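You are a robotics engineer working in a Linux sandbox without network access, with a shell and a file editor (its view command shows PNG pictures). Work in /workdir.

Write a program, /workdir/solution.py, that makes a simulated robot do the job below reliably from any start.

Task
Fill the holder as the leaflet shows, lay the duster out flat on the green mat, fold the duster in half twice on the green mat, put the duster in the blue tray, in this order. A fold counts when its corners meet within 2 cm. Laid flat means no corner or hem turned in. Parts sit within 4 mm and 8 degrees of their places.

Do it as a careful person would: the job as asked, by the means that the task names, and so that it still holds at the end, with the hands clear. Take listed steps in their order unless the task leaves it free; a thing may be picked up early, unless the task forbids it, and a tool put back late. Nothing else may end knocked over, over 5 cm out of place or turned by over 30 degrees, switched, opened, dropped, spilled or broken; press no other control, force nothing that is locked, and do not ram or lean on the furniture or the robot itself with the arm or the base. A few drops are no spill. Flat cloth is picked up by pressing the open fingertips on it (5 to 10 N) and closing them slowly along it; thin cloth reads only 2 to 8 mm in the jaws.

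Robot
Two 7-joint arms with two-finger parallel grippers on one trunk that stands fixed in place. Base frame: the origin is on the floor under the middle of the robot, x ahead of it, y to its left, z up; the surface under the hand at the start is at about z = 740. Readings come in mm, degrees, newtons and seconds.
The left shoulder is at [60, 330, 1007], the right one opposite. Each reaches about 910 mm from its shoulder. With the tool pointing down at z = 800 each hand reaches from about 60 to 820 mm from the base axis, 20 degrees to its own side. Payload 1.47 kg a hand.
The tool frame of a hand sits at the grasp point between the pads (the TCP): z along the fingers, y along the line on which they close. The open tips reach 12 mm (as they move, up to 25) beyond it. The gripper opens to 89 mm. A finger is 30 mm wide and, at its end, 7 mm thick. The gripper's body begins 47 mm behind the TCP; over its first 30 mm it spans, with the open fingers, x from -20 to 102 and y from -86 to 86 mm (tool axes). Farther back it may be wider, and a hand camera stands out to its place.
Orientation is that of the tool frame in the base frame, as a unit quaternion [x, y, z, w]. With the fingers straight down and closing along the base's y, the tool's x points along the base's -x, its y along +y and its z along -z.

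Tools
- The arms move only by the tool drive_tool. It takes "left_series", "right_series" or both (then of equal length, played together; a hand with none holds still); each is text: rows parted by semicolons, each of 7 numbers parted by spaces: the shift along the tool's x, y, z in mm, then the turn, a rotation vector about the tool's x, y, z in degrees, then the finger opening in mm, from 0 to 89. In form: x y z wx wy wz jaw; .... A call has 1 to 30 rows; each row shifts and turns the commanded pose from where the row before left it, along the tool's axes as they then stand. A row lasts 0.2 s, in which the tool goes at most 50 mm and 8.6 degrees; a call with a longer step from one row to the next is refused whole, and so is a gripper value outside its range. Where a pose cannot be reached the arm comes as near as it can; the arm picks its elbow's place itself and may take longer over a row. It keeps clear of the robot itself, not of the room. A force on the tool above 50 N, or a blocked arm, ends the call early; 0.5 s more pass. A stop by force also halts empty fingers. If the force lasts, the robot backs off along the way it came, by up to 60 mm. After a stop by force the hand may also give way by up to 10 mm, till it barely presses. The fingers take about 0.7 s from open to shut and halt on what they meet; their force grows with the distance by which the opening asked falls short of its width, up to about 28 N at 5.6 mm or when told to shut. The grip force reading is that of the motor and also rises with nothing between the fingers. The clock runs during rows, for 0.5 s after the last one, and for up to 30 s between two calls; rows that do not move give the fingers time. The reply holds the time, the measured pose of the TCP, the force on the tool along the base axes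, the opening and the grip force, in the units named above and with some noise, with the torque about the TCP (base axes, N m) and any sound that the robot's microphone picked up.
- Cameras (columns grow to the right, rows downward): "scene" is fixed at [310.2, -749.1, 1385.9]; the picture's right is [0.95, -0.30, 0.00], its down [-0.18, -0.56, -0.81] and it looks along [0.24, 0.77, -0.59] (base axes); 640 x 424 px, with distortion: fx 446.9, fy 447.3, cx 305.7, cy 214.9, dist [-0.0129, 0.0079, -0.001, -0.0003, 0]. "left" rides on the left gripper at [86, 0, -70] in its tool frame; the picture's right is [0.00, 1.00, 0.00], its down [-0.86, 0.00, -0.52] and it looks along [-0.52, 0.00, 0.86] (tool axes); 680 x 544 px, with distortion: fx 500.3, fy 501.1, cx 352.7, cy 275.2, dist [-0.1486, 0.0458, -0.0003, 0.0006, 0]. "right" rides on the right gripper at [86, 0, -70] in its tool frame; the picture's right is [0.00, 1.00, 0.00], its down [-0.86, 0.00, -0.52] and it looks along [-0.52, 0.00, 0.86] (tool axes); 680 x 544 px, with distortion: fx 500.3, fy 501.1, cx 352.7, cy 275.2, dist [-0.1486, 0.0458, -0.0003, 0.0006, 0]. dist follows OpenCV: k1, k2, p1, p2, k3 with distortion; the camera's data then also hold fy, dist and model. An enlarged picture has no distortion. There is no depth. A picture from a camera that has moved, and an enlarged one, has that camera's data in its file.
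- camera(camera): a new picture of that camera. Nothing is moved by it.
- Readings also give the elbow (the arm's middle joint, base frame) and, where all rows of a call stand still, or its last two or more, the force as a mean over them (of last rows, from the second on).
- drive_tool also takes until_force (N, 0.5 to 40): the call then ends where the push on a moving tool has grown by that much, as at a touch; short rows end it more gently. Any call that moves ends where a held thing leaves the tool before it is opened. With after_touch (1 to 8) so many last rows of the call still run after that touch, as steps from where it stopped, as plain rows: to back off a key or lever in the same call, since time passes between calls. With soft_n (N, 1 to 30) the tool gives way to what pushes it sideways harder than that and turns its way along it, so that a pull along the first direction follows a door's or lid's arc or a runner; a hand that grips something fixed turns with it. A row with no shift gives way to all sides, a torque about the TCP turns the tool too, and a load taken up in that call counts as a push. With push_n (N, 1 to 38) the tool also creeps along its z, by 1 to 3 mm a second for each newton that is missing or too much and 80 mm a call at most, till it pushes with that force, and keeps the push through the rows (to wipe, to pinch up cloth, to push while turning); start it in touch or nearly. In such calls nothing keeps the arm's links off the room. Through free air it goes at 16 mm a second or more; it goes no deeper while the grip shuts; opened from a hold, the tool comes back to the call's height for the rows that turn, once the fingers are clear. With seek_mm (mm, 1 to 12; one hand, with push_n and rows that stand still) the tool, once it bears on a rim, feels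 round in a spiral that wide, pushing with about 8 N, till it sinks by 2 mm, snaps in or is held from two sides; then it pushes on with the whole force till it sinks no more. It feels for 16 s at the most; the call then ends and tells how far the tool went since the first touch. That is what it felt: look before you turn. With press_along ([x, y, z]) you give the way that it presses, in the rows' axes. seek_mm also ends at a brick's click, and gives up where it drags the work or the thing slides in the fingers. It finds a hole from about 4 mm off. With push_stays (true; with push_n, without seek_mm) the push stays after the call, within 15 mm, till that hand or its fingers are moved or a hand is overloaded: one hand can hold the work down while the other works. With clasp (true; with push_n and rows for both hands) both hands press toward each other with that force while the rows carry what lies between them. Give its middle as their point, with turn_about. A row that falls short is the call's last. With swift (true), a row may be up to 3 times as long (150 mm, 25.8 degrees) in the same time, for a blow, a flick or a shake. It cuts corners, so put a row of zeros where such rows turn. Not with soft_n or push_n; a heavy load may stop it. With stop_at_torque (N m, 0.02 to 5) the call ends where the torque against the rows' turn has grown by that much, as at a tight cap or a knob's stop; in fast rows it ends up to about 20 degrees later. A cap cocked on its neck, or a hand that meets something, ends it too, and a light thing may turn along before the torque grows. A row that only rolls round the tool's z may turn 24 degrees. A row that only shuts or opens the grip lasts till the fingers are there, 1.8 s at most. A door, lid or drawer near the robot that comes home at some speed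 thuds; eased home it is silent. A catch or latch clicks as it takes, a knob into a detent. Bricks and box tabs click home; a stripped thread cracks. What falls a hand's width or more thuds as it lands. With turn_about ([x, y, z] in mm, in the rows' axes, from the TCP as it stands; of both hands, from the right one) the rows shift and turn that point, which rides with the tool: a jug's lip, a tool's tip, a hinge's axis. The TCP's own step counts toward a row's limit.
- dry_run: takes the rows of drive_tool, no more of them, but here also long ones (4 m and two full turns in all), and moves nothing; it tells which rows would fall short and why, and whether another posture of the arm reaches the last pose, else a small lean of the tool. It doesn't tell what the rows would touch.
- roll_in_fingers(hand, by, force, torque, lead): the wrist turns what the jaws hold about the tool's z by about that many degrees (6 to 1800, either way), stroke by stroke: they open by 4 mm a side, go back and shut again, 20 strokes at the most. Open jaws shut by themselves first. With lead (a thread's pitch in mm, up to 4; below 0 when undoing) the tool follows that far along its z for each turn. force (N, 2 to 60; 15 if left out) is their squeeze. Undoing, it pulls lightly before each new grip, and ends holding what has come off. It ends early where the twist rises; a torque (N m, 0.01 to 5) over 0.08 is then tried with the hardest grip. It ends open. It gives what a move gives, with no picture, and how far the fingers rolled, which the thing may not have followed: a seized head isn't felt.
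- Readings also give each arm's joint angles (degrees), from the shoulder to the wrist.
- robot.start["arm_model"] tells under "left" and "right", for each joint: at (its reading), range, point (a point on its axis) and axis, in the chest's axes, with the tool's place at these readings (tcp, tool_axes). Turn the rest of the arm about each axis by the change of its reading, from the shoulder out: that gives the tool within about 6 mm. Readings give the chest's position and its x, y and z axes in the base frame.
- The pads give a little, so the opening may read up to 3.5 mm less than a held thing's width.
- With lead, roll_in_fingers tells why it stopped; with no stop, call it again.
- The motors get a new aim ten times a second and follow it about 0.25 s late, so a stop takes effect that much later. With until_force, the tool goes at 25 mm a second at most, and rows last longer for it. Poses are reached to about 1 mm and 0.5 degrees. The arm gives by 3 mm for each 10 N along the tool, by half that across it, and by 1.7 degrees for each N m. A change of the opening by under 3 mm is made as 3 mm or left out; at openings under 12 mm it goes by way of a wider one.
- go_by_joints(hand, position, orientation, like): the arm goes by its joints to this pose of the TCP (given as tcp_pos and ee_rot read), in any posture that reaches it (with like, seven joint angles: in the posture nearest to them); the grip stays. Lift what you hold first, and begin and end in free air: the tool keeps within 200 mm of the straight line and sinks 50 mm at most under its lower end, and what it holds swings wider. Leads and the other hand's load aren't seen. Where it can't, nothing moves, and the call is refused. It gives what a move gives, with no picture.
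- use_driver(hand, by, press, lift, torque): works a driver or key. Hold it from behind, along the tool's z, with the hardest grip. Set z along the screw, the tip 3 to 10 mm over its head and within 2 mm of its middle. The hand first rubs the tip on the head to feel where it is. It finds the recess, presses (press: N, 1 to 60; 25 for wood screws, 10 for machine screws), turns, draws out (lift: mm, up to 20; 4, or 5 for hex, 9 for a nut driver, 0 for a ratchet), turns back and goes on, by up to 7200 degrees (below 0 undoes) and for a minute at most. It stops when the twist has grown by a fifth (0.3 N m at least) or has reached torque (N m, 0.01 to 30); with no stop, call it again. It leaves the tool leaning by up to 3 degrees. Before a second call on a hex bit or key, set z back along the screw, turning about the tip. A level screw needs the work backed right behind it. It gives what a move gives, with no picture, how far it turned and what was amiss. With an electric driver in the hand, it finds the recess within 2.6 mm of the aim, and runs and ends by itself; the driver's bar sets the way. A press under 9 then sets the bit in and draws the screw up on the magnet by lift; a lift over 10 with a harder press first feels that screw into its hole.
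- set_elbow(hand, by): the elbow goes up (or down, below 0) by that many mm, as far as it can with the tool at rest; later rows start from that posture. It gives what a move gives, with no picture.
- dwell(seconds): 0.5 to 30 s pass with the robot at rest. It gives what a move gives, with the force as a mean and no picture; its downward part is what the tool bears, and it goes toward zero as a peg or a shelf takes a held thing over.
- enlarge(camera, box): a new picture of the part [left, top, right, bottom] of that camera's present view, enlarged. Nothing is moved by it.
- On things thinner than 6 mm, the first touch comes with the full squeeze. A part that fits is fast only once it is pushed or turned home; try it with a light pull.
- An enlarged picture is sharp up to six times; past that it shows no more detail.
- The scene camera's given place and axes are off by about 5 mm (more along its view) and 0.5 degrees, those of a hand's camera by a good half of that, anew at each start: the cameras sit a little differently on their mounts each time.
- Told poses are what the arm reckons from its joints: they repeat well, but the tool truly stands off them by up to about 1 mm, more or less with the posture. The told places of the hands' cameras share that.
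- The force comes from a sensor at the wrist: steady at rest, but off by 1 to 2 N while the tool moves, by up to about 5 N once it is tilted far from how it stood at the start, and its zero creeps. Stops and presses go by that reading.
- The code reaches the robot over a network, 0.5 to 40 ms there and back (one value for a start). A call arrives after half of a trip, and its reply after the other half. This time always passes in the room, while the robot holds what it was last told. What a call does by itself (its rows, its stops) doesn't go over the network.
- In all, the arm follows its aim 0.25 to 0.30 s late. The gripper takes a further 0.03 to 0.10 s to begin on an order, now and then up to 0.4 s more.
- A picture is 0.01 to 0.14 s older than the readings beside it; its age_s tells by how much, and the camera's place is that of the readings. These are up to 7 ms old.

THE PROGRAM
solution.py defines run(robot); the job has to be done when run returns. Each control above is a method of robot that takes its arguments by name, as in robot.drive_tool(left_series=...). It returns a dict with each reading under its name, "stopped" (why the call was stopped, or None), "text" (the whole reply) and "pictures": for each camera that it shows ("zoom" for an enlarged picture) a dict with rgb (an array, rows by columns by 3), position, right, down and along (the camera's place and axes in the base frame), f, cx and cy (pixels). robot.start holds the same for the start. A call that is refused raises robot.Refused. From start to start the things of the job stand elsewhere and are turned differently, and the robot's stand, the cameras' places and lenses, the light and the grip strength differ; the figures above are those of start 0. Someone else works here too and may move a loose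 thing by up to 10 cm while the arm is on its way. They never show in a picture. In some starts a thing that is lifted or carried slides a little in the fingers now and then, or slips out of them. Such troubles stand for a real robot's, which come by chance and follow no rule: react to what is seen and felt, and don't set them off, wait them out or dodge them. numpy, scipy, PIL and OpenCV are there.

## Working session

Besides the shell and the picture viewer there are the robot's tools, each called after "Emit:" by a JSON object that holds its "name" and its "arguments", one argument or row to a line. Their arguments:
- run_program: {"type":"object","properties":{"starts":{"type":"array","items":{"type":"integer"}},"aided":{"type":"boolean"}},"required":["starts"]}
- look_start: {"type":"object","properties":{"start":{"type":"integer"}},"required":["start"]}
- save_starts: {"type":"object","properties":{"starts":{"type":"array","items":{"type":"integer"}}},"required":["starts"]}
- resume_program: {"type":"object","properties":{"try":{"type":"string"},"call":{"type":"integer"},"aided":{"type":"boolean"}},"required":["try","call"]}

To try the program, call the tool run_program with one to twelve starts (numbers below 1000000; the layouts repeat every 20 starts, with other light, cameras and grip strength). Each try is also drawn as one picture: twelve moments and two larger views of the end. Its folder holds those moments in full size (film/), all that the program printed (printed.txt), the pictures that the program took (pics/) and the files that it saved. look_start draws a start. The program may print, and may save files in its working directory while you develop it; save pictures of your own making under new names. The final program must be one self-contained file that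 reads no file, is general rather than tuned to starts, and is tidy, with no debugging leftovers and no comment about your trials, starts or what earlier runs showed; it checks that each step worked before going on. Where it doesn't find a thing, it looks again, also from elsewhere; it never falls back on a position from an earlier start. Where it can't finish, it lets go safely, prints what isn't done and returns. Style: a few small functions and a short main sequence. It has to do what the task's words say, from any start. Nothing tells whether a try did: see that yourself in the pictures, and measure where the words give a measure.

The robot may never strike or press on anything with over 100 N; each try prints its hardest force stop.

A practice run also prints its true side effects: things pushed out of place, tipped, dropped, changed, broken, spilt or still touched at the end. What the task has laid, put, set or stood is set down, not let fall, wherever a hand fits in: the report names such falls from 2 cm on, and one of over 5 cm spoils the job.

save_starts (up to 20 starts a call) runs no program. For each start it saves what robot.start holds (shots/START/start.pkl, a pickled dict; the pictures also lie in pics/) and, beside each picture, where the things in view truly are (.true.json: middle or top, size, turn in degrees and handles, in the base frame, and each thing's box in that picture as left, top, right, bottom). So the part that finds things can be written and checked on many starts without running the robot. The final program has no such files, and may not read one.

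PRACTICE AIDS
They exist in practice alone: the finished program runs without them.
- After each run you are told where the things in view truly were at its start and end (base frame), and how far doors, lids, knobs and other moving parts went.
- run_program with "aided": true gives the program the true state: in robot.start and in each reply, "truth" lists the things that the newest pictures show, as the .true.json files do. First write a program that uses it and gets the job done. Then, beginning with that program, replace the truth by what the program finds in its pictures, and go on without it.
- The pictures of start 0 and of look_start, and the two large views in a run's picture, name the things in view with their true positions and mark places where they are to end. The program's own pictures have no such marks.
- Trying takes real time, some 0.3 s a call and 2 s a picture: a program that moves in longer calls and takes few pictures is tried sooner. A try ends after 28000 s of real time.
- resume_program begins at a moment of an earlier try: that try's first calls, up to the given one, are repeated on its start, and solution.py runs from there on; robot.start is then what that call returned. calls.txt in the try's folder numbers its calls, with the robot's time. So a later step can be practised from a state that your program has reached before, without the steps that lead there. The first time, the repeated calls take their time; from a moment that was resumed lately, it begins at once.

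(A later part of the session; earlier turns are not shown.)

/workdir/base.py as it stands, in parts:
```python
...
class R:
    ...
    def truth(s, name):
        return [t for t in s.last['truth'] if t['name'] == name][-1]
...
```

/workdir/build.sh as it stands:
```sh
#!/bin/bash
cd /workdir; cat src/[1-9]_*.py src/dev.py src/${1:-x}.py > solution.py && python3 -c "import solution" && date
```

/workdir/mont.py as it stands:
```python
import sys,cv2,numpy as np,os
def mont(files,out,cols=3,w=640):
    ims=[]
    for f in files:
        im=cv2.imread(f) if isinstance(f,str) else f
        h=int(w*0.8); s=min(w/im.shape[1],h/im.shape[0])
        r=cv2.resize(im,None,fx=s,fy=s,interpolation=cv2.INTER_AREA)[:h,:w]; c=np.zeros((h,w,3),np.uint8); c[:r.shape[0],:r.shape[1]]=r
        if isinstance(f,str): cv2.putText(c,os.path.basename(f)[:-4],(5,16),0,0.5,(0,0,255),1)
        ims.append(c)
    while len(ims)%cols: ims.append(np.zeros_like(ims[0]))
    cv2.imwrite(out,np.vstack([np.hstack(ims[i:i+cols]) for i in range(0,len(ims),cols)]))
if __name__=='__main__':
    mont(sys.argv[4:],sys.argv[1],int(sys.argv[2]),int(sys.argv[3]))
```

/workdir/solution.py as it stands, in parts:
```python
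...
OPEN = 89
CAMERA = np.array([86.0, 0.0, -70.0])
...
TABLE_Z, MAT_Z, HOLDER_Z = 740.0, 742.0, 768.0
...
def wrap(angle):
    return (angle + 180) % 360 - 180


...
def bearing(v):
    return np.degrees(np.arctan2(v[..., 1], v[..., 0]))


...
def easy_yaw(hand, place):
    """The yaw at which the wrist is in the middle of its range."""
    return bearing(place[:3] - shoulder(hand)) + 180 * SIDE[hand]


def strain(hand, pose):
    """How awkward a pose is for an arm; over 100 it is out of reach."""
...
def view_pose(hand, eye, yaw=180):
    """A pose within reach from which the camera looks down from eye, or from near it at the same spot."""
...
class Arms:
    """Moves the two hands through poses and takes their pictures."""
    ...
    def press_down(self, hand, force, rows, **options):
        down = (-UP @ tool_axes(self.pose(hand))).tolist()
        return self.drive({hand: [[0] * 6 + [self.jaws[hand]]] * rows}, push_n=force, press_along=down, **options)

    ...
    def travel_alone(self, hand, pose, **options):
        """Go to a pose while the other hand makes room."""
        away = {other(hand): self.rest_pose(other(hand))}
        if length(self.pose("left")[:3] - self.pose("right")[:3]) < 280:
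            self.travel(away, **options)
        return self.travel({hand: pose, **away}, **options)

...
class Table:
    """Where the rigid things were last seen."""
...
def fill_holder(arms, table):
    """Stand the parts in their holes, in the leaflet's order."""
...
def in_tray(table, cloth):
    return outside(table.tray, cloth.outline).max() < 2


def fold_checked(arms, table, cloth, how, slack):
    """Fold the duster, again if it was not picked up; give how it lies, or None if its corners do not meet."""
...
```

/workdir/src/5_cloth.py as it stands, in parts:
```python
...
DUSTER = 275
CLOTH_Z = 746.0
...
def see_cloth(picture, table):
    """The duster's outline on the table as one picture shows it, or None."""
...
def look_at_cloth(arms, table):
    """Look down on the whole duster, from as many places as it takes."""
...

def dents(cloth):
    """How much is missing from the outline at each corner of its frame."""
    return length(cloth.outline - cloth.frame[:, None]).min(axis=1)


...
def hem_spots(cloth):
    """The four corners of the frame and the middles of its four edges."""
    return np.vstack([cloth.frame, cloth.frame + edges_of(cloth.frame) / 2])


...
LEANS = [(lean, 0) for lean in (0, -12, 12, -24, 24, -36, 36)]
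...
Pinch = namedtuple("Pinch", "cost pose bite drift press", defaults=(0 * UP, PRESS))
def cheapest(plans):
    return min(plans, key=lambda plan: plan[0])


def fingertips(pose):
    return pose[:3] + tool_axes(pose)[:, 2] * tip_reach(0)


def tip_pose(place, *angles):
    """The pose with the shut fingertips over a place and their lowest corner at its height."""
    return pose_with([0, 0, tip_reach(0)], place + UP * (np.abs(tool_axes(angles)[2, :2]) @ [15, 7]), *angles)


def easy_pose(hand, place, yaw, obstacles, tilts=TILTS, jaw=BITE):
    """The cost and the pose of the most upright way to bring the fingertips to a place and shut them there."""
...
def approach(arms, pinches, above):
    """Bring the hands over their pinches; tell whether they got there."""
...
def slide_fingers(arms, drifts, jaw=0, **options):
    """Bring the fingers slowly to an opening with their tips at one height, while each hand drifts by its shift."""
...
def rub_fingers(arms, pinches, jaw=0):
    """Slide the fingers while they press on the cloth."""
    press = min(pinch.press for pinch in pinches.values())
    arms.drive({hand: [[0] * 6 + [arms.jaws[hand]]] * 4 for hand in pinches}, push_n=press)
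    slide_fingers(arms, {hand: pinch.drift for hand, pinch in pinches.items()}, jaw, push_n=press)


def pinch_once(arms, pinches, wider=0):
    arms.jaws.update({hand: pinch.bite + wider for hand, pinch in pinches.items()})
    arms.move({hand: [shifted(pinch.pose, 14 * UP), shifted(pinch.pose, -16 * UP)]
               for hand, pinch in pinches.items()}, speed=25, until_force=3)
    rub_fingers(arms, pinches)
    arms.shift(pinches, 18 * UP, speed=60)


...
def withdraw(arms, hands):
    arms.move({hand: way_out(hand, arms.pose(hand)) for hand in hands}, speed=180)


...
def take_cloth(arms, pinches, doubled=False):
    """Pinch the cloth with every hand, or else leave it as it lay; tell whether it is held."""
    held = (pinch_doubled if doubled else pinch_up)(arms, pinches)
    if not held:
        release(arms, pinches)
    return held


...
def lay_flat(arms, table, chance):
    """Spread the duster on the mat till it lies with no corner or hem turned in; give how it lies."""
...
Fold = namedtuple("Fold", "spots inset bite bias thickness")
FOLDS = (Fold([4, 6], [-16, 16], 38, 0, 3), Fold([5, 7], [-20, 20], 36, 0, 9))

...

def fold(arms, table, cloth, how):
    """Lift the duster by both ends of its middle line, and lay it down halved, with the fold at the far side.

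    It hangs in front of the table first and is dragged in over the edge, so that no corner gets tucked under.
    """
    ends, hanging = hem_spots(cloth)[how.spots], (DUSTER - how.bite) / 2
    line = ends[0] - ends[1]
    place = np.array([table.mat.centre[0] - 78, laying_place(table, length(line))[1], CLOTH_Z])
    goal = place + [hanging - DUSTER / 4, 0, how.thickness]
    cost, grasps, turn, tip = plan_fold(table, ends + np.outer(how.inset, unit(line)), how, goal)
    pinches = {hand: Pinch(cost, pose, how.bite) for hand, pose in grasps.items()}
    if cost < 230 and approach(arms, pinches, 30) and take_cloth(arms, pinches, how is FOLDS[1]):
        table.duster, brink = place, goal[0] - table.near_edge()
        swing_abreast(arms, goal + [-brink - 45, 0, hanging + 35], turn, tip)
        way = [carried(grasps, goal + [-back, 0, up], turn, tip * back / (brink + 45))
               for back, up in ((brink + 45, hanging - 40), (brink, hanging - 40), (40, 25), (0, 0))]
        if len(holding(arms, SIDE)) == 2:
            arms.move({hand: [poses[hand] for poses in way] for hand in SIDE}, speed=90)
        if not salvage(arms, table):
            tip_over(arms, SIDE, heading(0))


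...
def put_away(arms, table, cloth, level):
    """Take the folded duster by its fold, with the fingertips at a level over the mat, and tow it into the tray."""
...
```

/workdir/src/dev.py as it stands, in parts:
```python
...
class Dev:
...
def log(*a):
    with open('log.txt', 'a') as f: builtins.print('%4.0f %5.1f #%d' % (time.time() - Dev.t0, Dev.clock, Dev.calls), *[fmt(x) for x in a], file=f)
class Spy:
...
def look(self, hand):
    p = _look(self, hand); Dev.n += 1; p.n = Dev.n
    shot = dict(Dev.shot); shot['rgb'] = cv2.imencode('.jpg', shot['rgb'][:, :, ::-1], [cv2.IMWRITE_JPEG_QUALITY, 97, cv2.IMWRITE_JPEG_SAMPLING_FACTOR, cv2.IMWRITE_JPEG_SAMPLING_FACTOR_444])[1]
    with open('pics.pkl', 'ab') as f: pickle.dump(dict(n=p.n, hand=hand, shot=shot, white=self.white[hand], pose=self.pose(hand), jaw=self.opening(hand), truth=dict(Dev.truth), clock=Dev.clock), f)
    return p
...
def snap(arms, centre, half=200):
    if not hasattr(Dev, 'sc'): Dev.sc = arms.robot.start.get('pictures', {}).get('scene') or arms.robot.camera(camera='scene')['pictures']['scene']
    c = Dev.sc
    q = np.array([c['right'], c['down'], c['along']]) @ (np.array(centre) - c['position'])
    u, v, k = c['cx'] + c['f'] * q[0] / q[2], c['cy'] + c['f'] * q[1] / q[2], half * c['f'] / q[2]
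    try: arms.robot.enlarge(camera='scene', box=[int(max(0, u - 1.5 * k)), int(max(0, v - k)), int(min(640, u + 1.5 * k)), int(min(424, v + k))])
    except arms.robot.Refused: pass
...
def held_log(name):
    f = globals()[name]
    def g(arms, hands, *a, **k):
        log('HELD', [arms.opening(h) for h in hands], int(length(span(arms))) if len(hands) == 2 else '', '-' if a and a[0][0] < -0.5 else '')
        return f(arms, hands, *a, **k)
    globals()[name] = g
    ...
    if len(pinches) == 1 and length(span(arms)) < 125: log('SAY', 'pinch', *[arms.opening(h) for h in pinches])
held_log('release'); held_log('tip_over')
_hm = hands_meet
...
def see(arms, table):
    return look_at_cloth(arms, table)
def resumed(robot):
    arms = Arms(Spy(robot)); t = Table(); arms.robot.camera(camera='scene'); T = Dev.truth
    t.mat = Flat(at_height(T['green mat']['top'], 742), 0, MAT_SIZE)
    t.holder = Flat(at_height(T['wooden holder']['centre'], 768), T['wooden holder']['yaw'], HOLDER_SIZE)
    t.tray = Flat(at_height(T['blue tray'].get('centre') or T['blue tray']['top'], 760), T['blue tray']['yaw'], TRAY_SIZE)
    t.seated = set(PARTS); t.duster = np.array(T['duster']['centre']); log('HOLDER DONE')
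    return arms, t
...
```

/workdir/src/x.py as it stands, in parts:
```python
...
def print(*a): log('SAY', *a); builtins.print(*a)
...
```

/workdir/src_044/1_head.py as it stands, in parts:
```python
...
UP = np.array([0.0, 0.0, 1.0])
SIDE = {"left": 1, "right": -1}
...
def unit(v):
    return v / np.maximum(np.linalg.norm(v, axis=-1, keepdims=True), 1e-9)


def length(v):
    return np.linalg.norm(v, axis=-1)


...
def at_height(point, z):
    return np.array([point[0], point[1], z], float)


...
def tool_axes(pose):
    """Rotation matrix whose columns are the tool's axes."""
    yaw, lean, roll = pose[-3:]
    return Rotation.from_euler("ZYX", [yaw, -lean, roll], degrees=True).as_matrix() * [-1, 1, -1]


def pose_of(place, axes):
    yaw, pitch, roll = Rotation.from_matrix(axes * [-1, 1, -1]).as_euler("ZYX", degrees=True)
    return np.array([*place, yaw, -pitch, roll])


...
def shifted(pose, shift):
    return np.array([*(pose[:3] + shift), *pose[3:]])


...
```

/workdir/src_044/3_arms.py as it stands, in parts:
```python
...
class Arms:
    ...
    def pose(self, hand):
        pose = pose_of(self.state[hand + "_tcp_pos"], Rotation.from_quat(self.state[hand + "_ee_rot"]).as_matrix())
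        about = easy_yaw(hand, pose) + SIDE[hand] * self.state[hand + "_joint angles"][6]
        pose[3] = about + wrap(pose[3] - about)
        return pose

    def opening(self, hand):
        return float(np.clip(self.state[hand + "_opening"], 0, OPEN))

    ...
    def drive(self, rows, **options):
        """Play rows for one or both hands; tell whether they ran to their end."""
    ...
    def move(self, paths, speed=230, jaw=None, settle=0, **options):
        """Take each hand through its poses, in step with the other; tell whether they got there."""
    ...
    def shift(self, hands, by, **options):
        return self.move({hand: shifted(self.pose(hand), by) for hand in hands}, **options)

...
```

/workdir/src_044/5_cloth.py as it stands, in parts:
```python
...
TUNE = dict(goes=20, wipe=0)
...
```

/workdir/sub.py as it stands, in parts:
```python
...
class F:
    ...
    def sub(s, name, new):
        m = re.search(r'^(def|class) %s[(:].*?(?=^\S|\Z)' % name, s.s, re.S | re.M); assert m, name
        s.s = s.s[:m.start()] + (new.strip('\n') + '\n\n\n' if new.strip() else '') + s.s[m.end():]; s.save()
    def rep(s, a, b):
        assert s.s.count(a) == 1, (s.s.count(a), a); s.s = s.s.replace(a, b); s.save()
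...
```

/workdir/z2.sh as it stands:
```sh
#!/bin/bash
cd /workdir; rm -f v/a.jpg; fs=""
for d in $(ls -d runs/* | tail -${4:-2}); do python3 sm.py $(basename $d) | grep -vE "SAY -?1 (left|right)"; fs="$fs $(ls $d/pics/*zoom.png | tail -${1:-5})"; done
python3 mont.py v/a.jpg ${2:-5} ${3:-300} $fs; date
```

View /workdir/v/a.jpg

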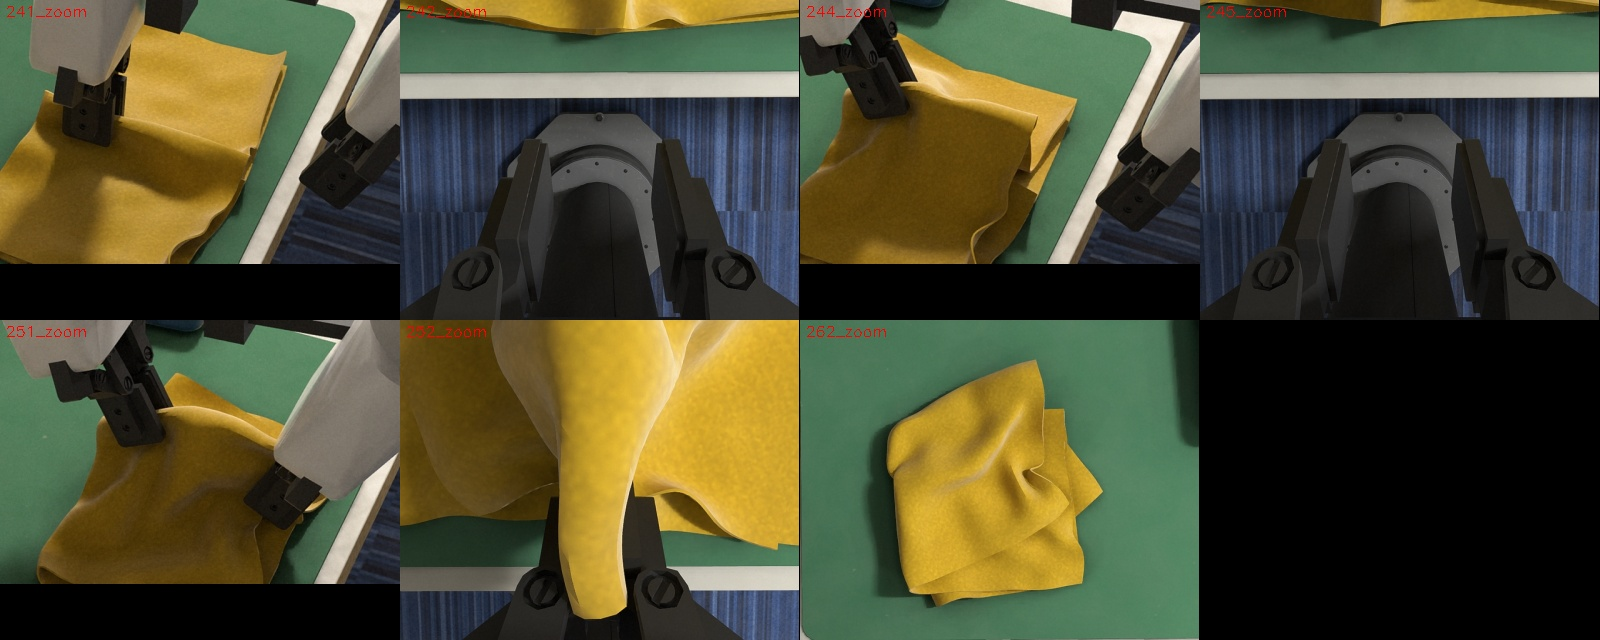

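```bash
cd /workdir; cat > src/m.py <<'E'
P = dict(inset=45, wide=72, narrow=20, bite=50, hover=2)
def cs(arms, tag, at=None, half=90):
    snap(arms, Dev.at, half); arms.robot.enlarge(camera=Dev.near, box=[90, 100, 610, 473])
    c = np.array(Dev.truth['duster']['own_corners'])
    log('SAY', tag, c.astype(int), length(c - np.roll(c, -1, 0)).astype(int), [arms.opening(h) for h in SIDE])
def leaned(pose, place, lean):
    rotation = Rotation.from_rotvec(np.cross(UP, lean), degrees=True).as_matrix()
    return tip_pose(place, *pose_of(place, rotation @ tool_axes([pose[3], 0, 0]))[3:])
def pinch_doubled(arms, pinches):
    near, far = sorted(pinches, key=lambda hand: pinches[hand].pose[0]); Dev.near = near
    a, b = (at_height(fingertips(pinches[h].pose), CLOTH_Z) for h in (near, far)); line = unit(b - a); Dev.at = (a + b) / 2
    ridge = Pinch(0, leaned(pinches[far].pose, b - (P['inset'] - 20) * line, 0 * UP), P['wide'])
    arms.move({near: shifted(pinches[near].pose, -50 * line + 40 * UP), far: shifted(ridge.pose, 26 * UP)}, jaw=P['wide'], settle=2)
    arms.move({far: shifted(ridge.pose, -22 * UP)}, speed=25, until_force=3)
    rub_fingers(arms, {far: ridge}, P['narrow'])
    cs(arms, 'ridge')
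    arms.shift([far], 40 * UP, speed=80, jaw=P['narrow'] + 4)
    arms.move({h: shifted(p.pose, 35 * UP) for h, p in pinches.items()}, jaw=P['bite'], settle=1)
    cs(arms, 'left')
    arms.move({h: shifted(p.pose, -16 * UP) for h, p in pinches.items()}, speed=25, until_force=3)
    arms.drive({hand: [[0] * 6 + [arms.jaws[hand]]] * 4 for hand in pinches}, push_n=3)
    arms.shift(SIDE, (P['hover'] + 1) * UP)
    cs(arms, 'down')
    slide_fingers(arms, dict.fromkeys(SIDE, 0 * UP))
    cs(arms, 'shut')
    arms.shift(SIDE, 18 * UP, speed=60)
    return True
def run(robot):
    arms, table = resumed(robot)
    try:
        cloth = look_at_cloth(arms, table)
        fold(arms, table, cloth, FOLDS[1]); cloth = see(arms, table)
    except Exception:
        import traceback; log(traceback.format_exc()[-600:])
    log('DONE')
E
./build.sh m
```

```text
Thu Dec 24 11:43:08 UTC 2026
```

Emit:
{"name": "resume_program", "arguments": {
  "try": "044_start123",
  "call": 190,
  "aided": true
}}

```text
start 123: the program ran to its end; ended at 492 s after 34 calls; force stops 0; side effects: none; picture: runs/062_start123/film.png
truly, at the start (base frame, mm): wooden holder middle [716.0, -7.0, 753.0], turned -84.0 degrees; spray bottle middle [468.0, 69.0, 799.0], turned -14.0 degrees; glue stick middle [553.0, -24.0, 786.0], turned -6.0 degrees; grease pot middle [505.0, -101.0, 766.0], turned -39.0 degrees; oil bottle middle [363.0, 134.0, 790.0], turned -144.0 degrees; nozzle tube middle [641.0, 97.0, 774.0], turned -147.0 degrees; duster middle [498.0, 218.0, 758.0], its own corners [[581.0, 281.0, 741.0], [567.0, 190.0, 757.0], [416.0, 181.0, 742.0], [417.0, 275.0, 745.0]], 25% lying open; green mat top [497.0, -48.0, 742.0], turned -90.0 degrees; blue tray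 top [574.0, -269.0, 745.0], turned -175.0 degrees; blue tray middle [574.0, -269.0, 752.0], turned -175.0 degrees
truly, at the end (base frame, mm): wooden holder middle [717.0, -7.0, 753.0], turned -84.0 degrees; spray bottle middle [707.0, 85.0, 806.0], turned 35.0 degrees; glue stick middle [712.0, 40.0, 793.0], turned -36.0 degrees; grease pot middle [716.0, -10.0, 773.0], turned -59.0 degrees; oil bottle middle [722.0, -64.0, 798.0], turned -154.0 degrees; nozzle tube middle [728.0, -103.0, 781.0], turned -86.0 degrees; duster middle [400.0, -30.0, 749.0], its own corners [[301.0, -28.0, 748.0], [349.0, 53.0, 744.0], [346.0, 54.0, 752.0], [300.0, -55.0, 742.0]], 32% lying open; green mat top [497.0, -48.0, 742.0], turned -90.0 degrees; blue tray top [574.0, -269.0, 745.0], turned -175.0 degrees
```

```bash
cd /workdir; ./z2.sh 9 4 400 1
```

```text
== 062_start123 pokes 0 seats 0 ups 0 stops 0 notes 0; end 265s
50 !SAY ridge [[352,122,743],[346,112,746],[352,-155,754],[350,-151,743]] [12,267,11,273] (36.00 19.50)
!SAY left [[352,122,743],[346,112,746],[352,-155,754],[350,-151,743]] [12,267,11,273] (49.90 50.40)
!SAY down [[352,122,743],[346,112,746],[352,-155,754],[350,-151,743]] [12,267,11,273] (49.90 50.40)
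!SAY shut [[356,121,743],[346,103,746],[347,-137,753],[352,-144,743]] [20,240,13,265] (2.40 3.50)
(2.4 4.0) 98>fold_second 32 #33 p2 d[3,45,48,6] e[183,192,190,143] GAP 119 [[49,108,2],[1,27,6],[46,109,10]]
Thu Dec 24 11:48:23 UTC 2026
```

View /workdir/v/a.jpg

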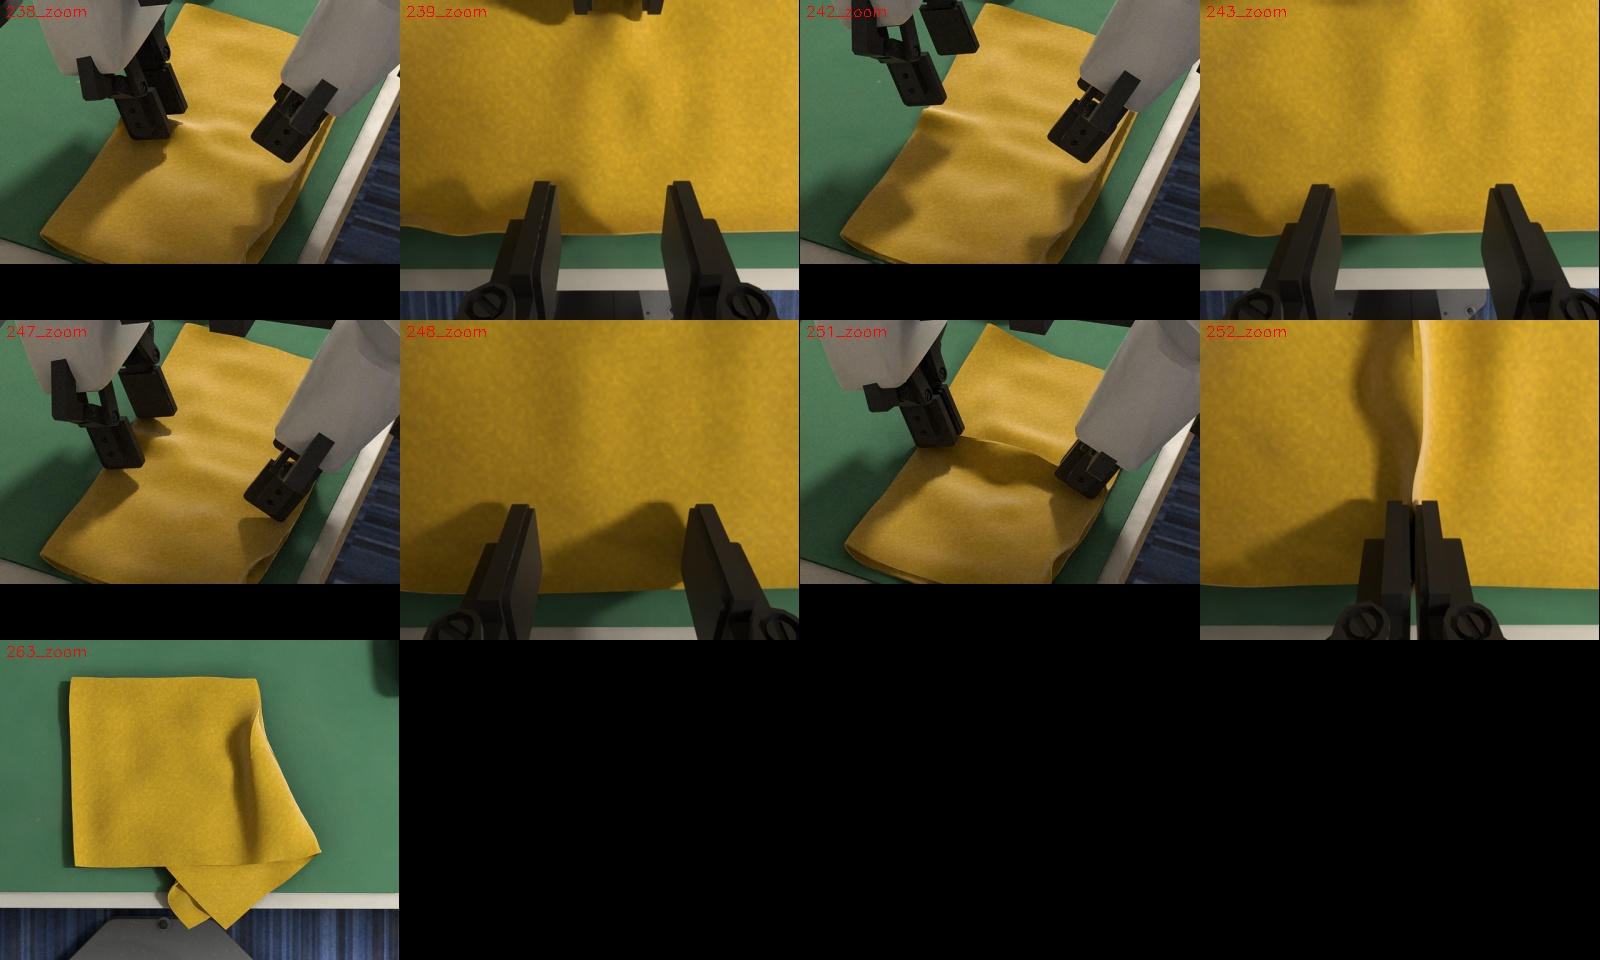

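```bash
cd /workdir; grep -E "guard|STOP" runs/062*/log.txt | cut -c1-150; sed -i 's/    arms.move({near: shifted(pinches\[near\].pose, -50 \* line + 40 \* UP), far/    arms.move({near: shifted(pinches[near].pose, -75 * line + 30 * UP), far/' src/m.py; ./build.sh m
```

```text
  12 403.1 #6 NOTE guard [307.2,-14.5,814.3,179.8,-24.0,0.0] [440.7,-15.0,796.3,-180.2,-0.0,0.0]
  12 403.1 #6 NOTE guard [356.5,-14.5,804.3,179.7,-23.9,-0.2] [440.7,-15.0,748.3,-180.2,-0.0,0.0]
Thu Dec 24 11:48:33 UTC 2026
```

Emit:
{"name": "resume_program", "arguments": {
  "try": "044_start123",
  "call": 190,
  "aided": true
}}

```text
start 123: the program ran to its end; ended at 486 s after 36 calls; force stops 0; side effects: none; picture: runs/063_start123/film.png
truly, at the start (base frame, mm): wooden holder middle [716.0, -7.0, 753.0], turned -84.0 degrees; spray bottle middle [468.0, 69.0, 799.0], turned -14.0 degrees; glue stick middle [553.0, -24.0, 786.0], turned -6.0 degrees; grease pot middle [505.0, -101.0, 766.0], turned -39.0 degrees; oil bottle middle [363.0, 134.0, 790.0], turned -144.0 degrees; nozzle tube middle [641.0, 97.0, 774.0], turned -147.0 degrees; duster middle [498.0, 218.0, 758.0], its own corners [[581.0, 281.0, 741.0], [567.0, 190.0, 757.0], [416.0, 181.0, 742.0], [417.0, 275.0, 745.0]], 25% lying open; green mat top [497.0, -48.0, 742.0], turned -90.0 degrees; blue tray top [574.0, -269.0, 745.0], turned -175.0 degrees; blue tray middle [574.0, -269.0, 752.0], turned -175.0 degrees
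truly, at the end (base frame, mm): wooden holder middle [717.0, -7.0, 753.0], turned -84.0 degrees; spray bottle middle [707.0, 85.0, 806.0], turned 35.0 degrees; glue stick middle [712.0, 40.0, 793.0], turned -36.0 degrees; grease pot middle [716.0, -10.0, 773.0], turned -59.0 degrees; oil bottle middle [722.0, -64.0, 798.0], turned -154.0 degrees; nozzle tube middle [728.0, -103.0, 781.0], turned -86.0 degrees; duster middle [433.0, -13.0, 747.0], its own corners [[363.0, 47.0, 745.0], [379.0, 55.0, 745.0], [355.0, 39.0, 751.0], [358.0, 40.0, 745.0]], 27% lying open; green mat top [497.0, -48.0, 742.0], turned -90.0 degrees; blue tray top [574.0, -269.0, 745.0], turned -175.0 degrees
```

```bash
cd /workdir; ./z2.sh 9 4 400 1; grep -E "guard|STOP" runs/063*/log.txt | cut -c1-150
```

```text
== 063_start123 pokes 0 seats 0 ups 0 stops 0 notes 0; end 334s
50 !SAY ridge [[362,106,743],[355,92,747],[363,-137,753],[361,-134,743]] [16,229,10,240] (72.00 19.20)
!SAY left [[361,106,743],[355,93,747],[362,-138,753],[360,-135,743]] [14,231,10,241] (49.90 49.90)
!SAY down [[361,106,743],[354,93,747],[362,-138,753],[360,-135,743]] [15,231,10,241] (49.90 49.90)
!SAY shut [[357,93,743],[350,79,747],[363,-126,754],[362,-126,743]] [16,205,11,219] (4.80 4.00)
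(4.8 4.0) 99>fold_second 26 #35 p2 d[2,15,5,3] e[146,155,139,135] GAP 29 [[16,8,0],[-5,-7,0],[-8,-8,6]]
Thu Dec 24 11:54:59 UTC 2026
```

View /workdir/v/a.jpg

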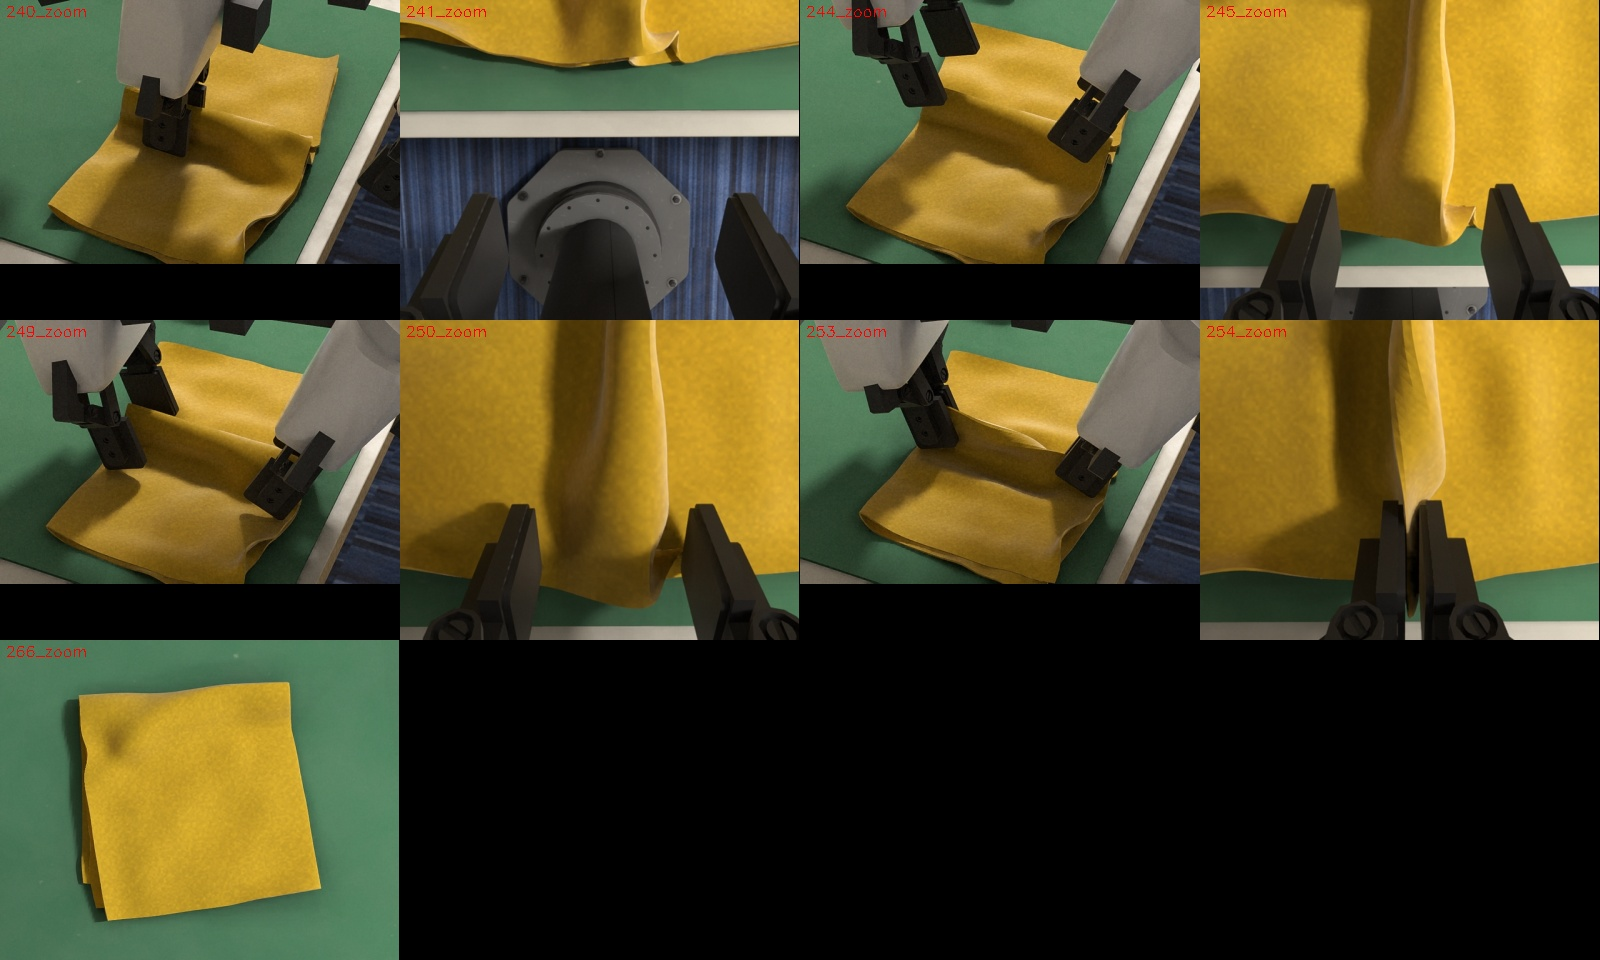

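```bash
cd /workdir; cat > t24.py <<'E'
import glob,re,sys,numpy as np
np.set_printoptions(suppress=True,linewidth=200,precision=1)
for f in sorted(sum([glob.glob(f'runs/{r}_*/log.txt') for r in sys.argv[1:]],[])):
    E={}
    for l in open(f):
        if ' TRUE ' in l: last=np.array(eval(re.search(r'\[\[.*?\]\]',l).group(0)),float)
        if ' SEEN ' in l and 'frame' in l:
            fr=np.array(eval(l.split('frame ')[1]),float); a=float(l.split('area ')[1].split()[0])
            d=np.linalg.norm(fr[:,None]-last[:,:2],axis=2)
            if a>.93 and d.min(1).max()<9: E.setdefault(fr[:,1].mean()>0,[]).append(fr.mean(0)-last[:,:2].mean(0))
    print(f[5:-8],{k:(len(v),np.mean(v,0)) for k,v in E.items()})
E
python3 t24.py 044 034 | sed 's/np.//g; s/array//g' | grep -v '{}'; cat sub.py; sed -n 1,60p sm.py
```

```text
034_start103 {False_: (1, ([4. , 0.8]))}
034_start107 {False_: (1, ([-0.5, -1.8]))}
034_start110 {False_: (2, ([-0.1,  0.2])), True_: (1, ([ 1., -3.]))}
034_start113 {True_: (1, ([-1. ,  3.8]))}
034_start114 {False_: (3, ([-1.1,  0.6]))}
034_start116 {False_: (1, ([-0.2,  4. ]))}
034_start119 {False_: (1, ([-1.,  1.]))}
044_start120 {True_: (2, ([0.8, 2.6]))}
044_start122 {False_: (1, ([ 0.5, -2.8]))}
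044_start124 {True_: (1, ([ 2.2, -0.8]))}
044_start125 {False_: (3, ([-2.2,  1.9]))}
044_start130 {True_: (4, ([-2.4,  1.4]))}
044_start135 {False_: (3, ([ 1.2, -0.2]))}
044_start137 {False_: (1, ([1.5, 0.5]))}
044_start138 {False_: (2, ([1.5, 2.1]))}
import re
class F:
    def __init__(s, p): s.p = '/workdir/src/' + p; s.s = open(s.p).read()
    def sub(s, name, new):
        m = re.search(r'^(def|class) %s[(:].*?(?=^\S|\Z)' % name, s.s, re.S | re.M); assert m, name
        s.s = s.s[:m.start()] + (new.strip('\n') + '\n\n\n' if new.strip() else '') + s.s[m.end():]; s.save()
    def rep(s, a, b):
        assert s.s.count(a) == 1, (s.s.count(a), a); s.s = s.s.replace(a, b); s.save()
    def save(s): open(s.p, 'w').write(s.s)
import sys, glob, re, json, numpy as np
for d in sorted(sum((glob.glob(f'/workdir/runs/{a}*') for a in sys.argv[1:] if a[0] != '-'), [])):
    L = open(d + '/log.txt').read().split('\n'); k = next((i for i, l in enumerate(L) if 'HOLDER DONE' in l), 0)
    H = '\n'.join(L[:k]); out = [f"== {d.split('/')[-1]} pokes {H.count('press_along')} seats {H.count(' seat ')} ups {H.count('turn_up')} stops {H.count('STOP')} notes {H.count('NOTE')}; end {L[-2].split()[0]}s\n"]
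    own = None; rest = L[k + 1:]
    for i, l in enumerate(rest):
        m = re.match(r' *\d+ +[\d.]+ #(\d+) +(.*)', l)
        if not m:
            if l.strip() and not l.startswith('  '): out.append(l[:100] + '\n')
            continue
        n, t = m.groups()
        if t.startswith('TRUE'): own = np.array(json.loads(re.search(r'\[\[.*\]\]', t).group()))
        elif t.startswith('SEEN'):
            w = t.split(); a = float(w[3]); last = next((o for o in out[::-1] if o.startswith('>')), ''); nxt = next((x for x in rest[i:] if '>> ' in x), '')
            s = f"{a*100:.0f}"; fr = np.array(json.loads(w[11])); long = False
            if 'fold' in last or 'put' in last:
                long = True; s += f" #{n} {w[1]} d{w[7]} e{w[9]}"
                if own is not None:
                    if 'first' in last:
                        o = own[np.argsort(-own[:, 1])]; prs = [p[np.argsort(p[:, 2])] for p in (o[:2], o[2:])]
                        s += ' GAP' + str([(p[1] - p[0]).tolist() for p in prs]).replace(' ', '')
                    else:
                        o = own[np.argsort(own[:, 2])]; s += ' GAP %.0f ' % np.linalg.norm(own - own[:, None], axis=2).max() + str((o[1:] - o[0]).tolist()).replace(' ', '')
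            elif a > 0.74 and ('-v' in sys.argv or 'wipe' not in nxt and ('-q' not in sys.argv or 'spread' not in nxt)):
                long = True; s += f" #{n} {w[1]} f{w[5]}"
                if own is not None: s += ' own' + str([(own[np.argmin(np.linalg.norm(own[:, :2] - q, axis=1))] - [*q, 743]).tolist() for q in fr]).replace(' ', '').replace('],[', ' ')
            out.append(s + ('\n' if long else ' '))
        elif t.startswith('ACT'): out.append('>' + t[4:].replace(' True', '').replace(' None', '').replace('spread', 'S').replace('drag_out', 'D').replace('wipe', 'w')[:60] + ' ')
        elif t.startswith('HELD'): out.append(re.sub(r'(\.\d)0', r'\1', t[5:]).strip() if '-q' not in sys.argv else '')
        elif t.startswith(("STOP", "NOTE", "SAY")) and "guard" not in t: out.append('!' + re.sub(r'stopped in row \d+|; the comm.*', '', t)[:110] + ("\n" if t.startswith("SAY") and "pinch " not in t else " "))
        elif t.startswith('pinch') and t.endswith('False'): out.append('!miss ')
    print(re.sub(r'!STOP +\((l|r)\w+ hand\): the held thing left the tool', '!LOST', ''.join(out)).replace('!SAY pinch ', 'P').replace('>S False', 's').rstrip())
```

```bash
cd /workdir; python3 - <<'E'
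from sub import F
f=F('5_cloth.py')
f.rep('''def dents(cloth):''','''def exact_frame(arms, table, cloth):
    """The duster's frame, seen from over its left and its right end with the camera turned about, so that errors cancel."""
    hand, frames = "left" if cloth.centre[1] > 0 else "right", {}
    for side in (SIDE[hand], -SIDE[hand]):
        eye = at_height(cloth.centre, TABLE_Z + 450) + [0, 70 * side, 0]
        arms.travel_alone(hand, view_pose(hand, eye, -90 * side), jaw=OPEN, settle=1)
        frames[side] = (see_cloth(arms.look(hand), table) or cloth).frame
    frame = (frames[1] + frames[-1]) / 2
    frame[:, 1] = [*frames[1][:2, 1], *frames[-1][2:, 1]]
    return frame


def dents(cloth):''')
f.sub('pinch_doubled','')
f.sub('pinch_once','''
def touch_down(arms, pinches):
    arms.move({hand: [shifted(pinch.pose, 14 * UP), shifted(pinch.pose, -22 * UP)]
               for hand, pinch in pinches.items()}, speed=25, until_force=3)


def pinch_once(arms, pinches, wider=0):
    arms.jaws.update({hand: pinch.bite + wider for hand, pinch in pinches.items()})
    touch_down(arms, pinches)
    rub_fingers(arms, pinches)
    arms.shift(pinches, 18 * UP, speed=60)


def grip_ridge(arms, pinches):
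    """Shut the fingers on a ridge, just clear of the cloth beside it; tell whether they hold both of its layers."""
    touch_down(arms, pinches)
    arms.drive({hand: [[0] * 6 + [arms.jaws[hand]]] * 4 for hand in pinches}, push_n=3)
    arms.shift(pinches, TUNE['hover'] * UP)
    slide_fingers(arms, dict.fromkeys(pinches, 0 * UP))
    arms.shift(pinches, 18 * UP, speed=60)
    return min(map(arms.opening, pinches)) > 3
''')
f.rep("held = (pinch_doubled if doubled else pinch_up)","held = (grip_ridge if doubled else pinch_up)")
f.rep("Fold([5, 7], [-20, 20], 36, 0, 9))","Fold([5, 7], [-13, 27], 46, 0, 9))\nTUNE = dict(hover=4, wide=72, inset=45)")
f.rep('''def fold(arms, table, cloth, how):''','''def raise_ridge(arms, table, cloth):
    """Push up a ridge across the middle of a halved duster, near enough to the fold for both layers to follow."""
    hems, crease = hem_spots(cloth)[FOLDS[1].spots]
    place, obstacles = crease + TUNE['inset'] * unit(hems - crease), table.obstacles()
    cost, pose, hand = cheapest((*easy_pose(hand, place, bearing(crease - hems) + flip, obstacles, LEANS, TUNE['wide']), hand)
                                for hand, flip in product(SIDE, (0, 180)))
    pinches = {hand: Pinch(cost, pose, TUNE['wide'])}
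    if approach(arms, pinches, 30):
        touch_down(arms, pinches)
        rub_fingers(arms, pinches, 20)
        arms.shift([hand], 40 * UP, speed=80, jaw=24)


def fold(arms, table, cloth, how):''')
f.rep('''    ends, hanging = hem_spots(cloth)[how.spots], (DUSTER - how.bite) / 2
''','''    if how is FOLDS[1]:
        raise_ridge(arms, table, cloth)
    cloth = cloth._replace(frame=exact_frame(arms, table, cloth))
    ends, hanging = hem_spots(cloth)[how.spots], (DUSTER - how.bite) / 2
''')
f=F('dev.py')
f.rep("held_log('release')","""_ef = exact_frame
def exact_frame(arms, table, cloth):
    fr = _ef(arms, table, cloth); log('EXACT', fr[:, :2], np.array(Dev.truth['duster']['own_corners']).astype(int) if 'duster' in Dev.truth else ''); return fr
_gr = grip_ridge
def grip_ridge(arms, pinches):
    r = _gr(arms, pinches); c = np.array([fingertips(arms.pose(h)) for h in SIDE]); snap(arms, c.mean(axis=0), 110)
    log('GRIP', c, np.array(Dev.truth['duster']['own_corners']).astype(int) if 'duster' in Dev.truth else ''); log('SAY', 'pinch', [arms.opening(h) for h in SIDE]); return r
held_log('release')""")
E
cat > src/p.py <<'E'
RNG = np.random.default_rng()
def probe(arms, table, cloth):
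    own = np.array(Dev.truth['duster']['own_corners']); f = cloth.frame
    k = int(np.argmin(length(f - own.mean(axis=0))))
    c, u, v = f[k], unit(f[(k + 1) % 4] - f[k]), unit(f[k - 1] - f[k])
    hand = 'left' if c[1] > 0 else 'right'
    own = (own - c) @ np.array([u, v, UP]).T
    out = []
    for n, (a, b) in enumerate(((u, v), (v, u))):
        yaw = min((bearing(b) + flip for flip in (0, 180)), key=lambda y: abs(wrap(y - easy_yaw(hand, c))))
        zs = []
        for m in (34, 20, 15, 10, 5):
            pose = tip_pose(c + (m - 7) * a + 30 * b + 3 * UP * in_tray(table, cloth), yaw, 0, 0)
            if not out and not zs and not approach(arms, {hand: Pinch(0, pose, 0)}, 25): return
            arms.move({hand: [shifted(arms.pose(hand), (pose[2] + 18 - arms.pose(hand)[2]) * UP), shifted(pose, 18 * UP), shifted(pose, 3 * UP)]}, speed=100)
            arms.press_down(hand, 4, 6)
            zs.append(arms.pose(hand)[2] - pose[2] + 4)
        out.append(np.array(zs))
    log('SAY', 'Z', *out, own[np.argsort(own[:, 2]), :2].round().astype(int))
    withdraw(arms, [hand])
def gap():
    own = np.array(Dev.truth['duster']['own_corners']); return length(own - own[:, None]).max()
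def run(robot):
    Dev.limit = LIMIT
    try:
        if RESUME: arms, table = resumed(robot)
        else:
            arms, table = Arms(Spy(robot)), Table(); fill_holder(arms, table); log('HOLDER DONE')
        chance = np.random.default_rng(0)
        while True:
            if RESUME: cloth = see(arms, table)
            else: cloth = fold_checked(arms, table, lay_flat(arms, table, chance), FOLDS[0], 4)
            if cloth is None: continue
            if not RESUME: TUNE.update(hover=int(RNG.choice([3, 6])), wide=int(RNG.choice([66, 82])), inset=int(RNG.choice([40, 50])))
            log('SAY', 'pinch', list(TUNE.values()))
            fold(arms, table, cloth, FOLDS[1]); cloth = see(arms, table)
            if gap() < 32:
                put_away(arms, table, cloth, 6); cloth = see(arms, table)
                if gap() < 40: probe(arms, table, cloth); log('ACT', 'put_probe', None); see(arms, table)
            if RESUME: break
    except Exception:
        import traceback; log(traceback.format_exc()[-500:])
    log('DONE')
RESUME, LIMIT = True, 2300
E
./build.sh p; cat > t22.py <<'E'
from solution import *
for x,y in product((319,369,419,469),(-148,-48,2,70)):
    hand="left" if y>0 else "right"; o=[]
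    for side in (1,-1):
        eye=np.array([x,y+70*side,1190.]); p=view_pose(hand,eye,-90*side); o.append((int(strain(hand,p)), (p[:3]+tool_axes(p)@CAMERA-eye).round()))
    builtins.print(x,y,o)
E
python3 t22.py
```

```text
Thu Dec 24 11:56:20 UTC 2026
319 -148 [(4, array([0., 0., 0.])), (9, array([0., 0., 0.]))]
319 -48 [(3, array([0., 0., 0.])), (9, array([0., 0., 0.]))]
319 2 [(9, array([0., 0., 0.])), (3, array([0., 0., 0.]))]
319 70 [(9, array([0., 0., 0.])), (3, array([0., 0., 0.]))]
369 -148 [(4, array([0., 0., 0.])), (8, array([0., 0., 0.]))]
369 -48 [(3, array([0., 0., 0.])), (9, array([0., 0., 0.]))]
369 2 [(9, array([0., 0., 0.])), (3, array([0., 0., 0.]))]
369 70 [(9, array([0., 0., 0.])), (4, array([0., 0., 0.]))]
419 -148 [(5, array([0., 0., 0.])), (8, array([0., 0., 0.]))]
419 -48 [(4, array([0., 0., 0.])), (9, array([0., 0., 0.]))]
419 2 [(12, array([0., 0., 0.])), (3, array([0., 0., 0.]))]
419 70 [(8, array([0., 0., 0.])), (4, array([0., 0., 0.]))]
469 -148 [(5, array([0., 0., 0.])), (8, array([0., 0., 0.]))]
469 -48 [(4, array([0., 0., 0.])), (12, array([0., 0., 0.]))]
469 2 [(18, array([0., 0., 0.])), (4, array([0., 0., 0.]))]
469 70 [(9, array([0., 0., 0.])), (4, array([0., 0., 0.]))]
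```

Emit:
{"name": "resume_program", "arguments": {
  "try": "044_start123",
  "call": 190,
  "aided": true
}}

```text
start 123: the program ran to its end; ended at 478 s after 32 calls; force stops 0; side effects: none; picture: runs/064_start123/film.png
truly, at the start (base frame, mm): wooden holder middle [716.0, -7.0, 753.0], turned -84.0 degrees; spray bottle middle [468.0, 69.0, 799.0], turned -14.0 degrees; glue stick middle [553.0, -24.0, 786.0], turned -6.0 degrees; grease pot middle [505.0, -101.0, 766.0], turned -39.0 degrees; oil bottle middle [363.0, 134.0, 790.0], turned -144.0 degrees; nozzle tube middle [641.0, 97.0, 774.0], turned -147.0 degrees; duster middle [498.0, 218.0, 758.0], its own corners [[581.0, 281.0, 741.0], [567.0, 190.0, 757.0], [416.0, 181.0, 742.0], [417.0, 275.0, 745.0]], 25% lying open; green mat top [497.0, -48.0, 742.0], turned -90.0 degrees; blue tray top [574.0, -269.0, 745.0], turned -175.0 degrees; blue tray middle [574.0, -269.0, 752.0], turned -175.0 degrees
truly, at the end (base frame, mm): wooden holder middle [717.0, -7.0, 753.0], turned -84.0 degrees; spray bottle middle [707.0, 85.0, 806.0], turned 35.0 degrees; glue stick middle [712.0, 40.0, 793.0], turned -36.0 degrees; grease pot middle [716.0, -10.0, 773.0], turned -59.0 degrees; oil bottle middle [722.0, -64.0, 798.0], turned -154.0 degrees; nozzle tube middle [728.0, -103.0, 781.0], turned -86.0 degrees; duster middle [417.0, -18.0, 749.0], its own corners [[334.0, 25.0, 747.0], [369.0, 49.0, 754.0], [343.0, 38.0, 758.0], [329.0, 13.0, 745.0]], 27% lying open; green mat top [497.0, -48.0, 742.0], turned -90.0 degrees; blue tray top [574.0, -269.0, 745.0], turned -175.0 degrees
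```

```bash
cd /workdir; ./z2.sh 4 4 400 1; grep -E "guard|STOP|EXACT|GRIP| Z " runs/064*/log.txt | cut -c1-200
```

```text
== 064_start123 pokes 0 seats 0 ups 0 stops 0 notes 0; end 259s
50 P(4 72 45) P(9.10 4.00) (8.8 4.0) 100>fold_second 27 #31 p4 d[5,23,5,2] e[166,151,139,138] GAP 55 [[5,12,2],[40,36,9],[14,25,13]]
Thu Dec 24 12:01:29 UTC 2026
  52 417.2 #13 EXACT [[491.8,92.6],[351.1,107.5],[355.1,-138.6],[496.9,-125.1]] [[362,105,743],[355,91,746],[362,-138,753],[361,-135,743]]
 182 452.9 #22 GRIP [[366.1,-15.0,772.5],[466.0,-16.6,769.3]] [[356,98,743],[347,83,747],[355,-126,754],[355,-126,743]]
```

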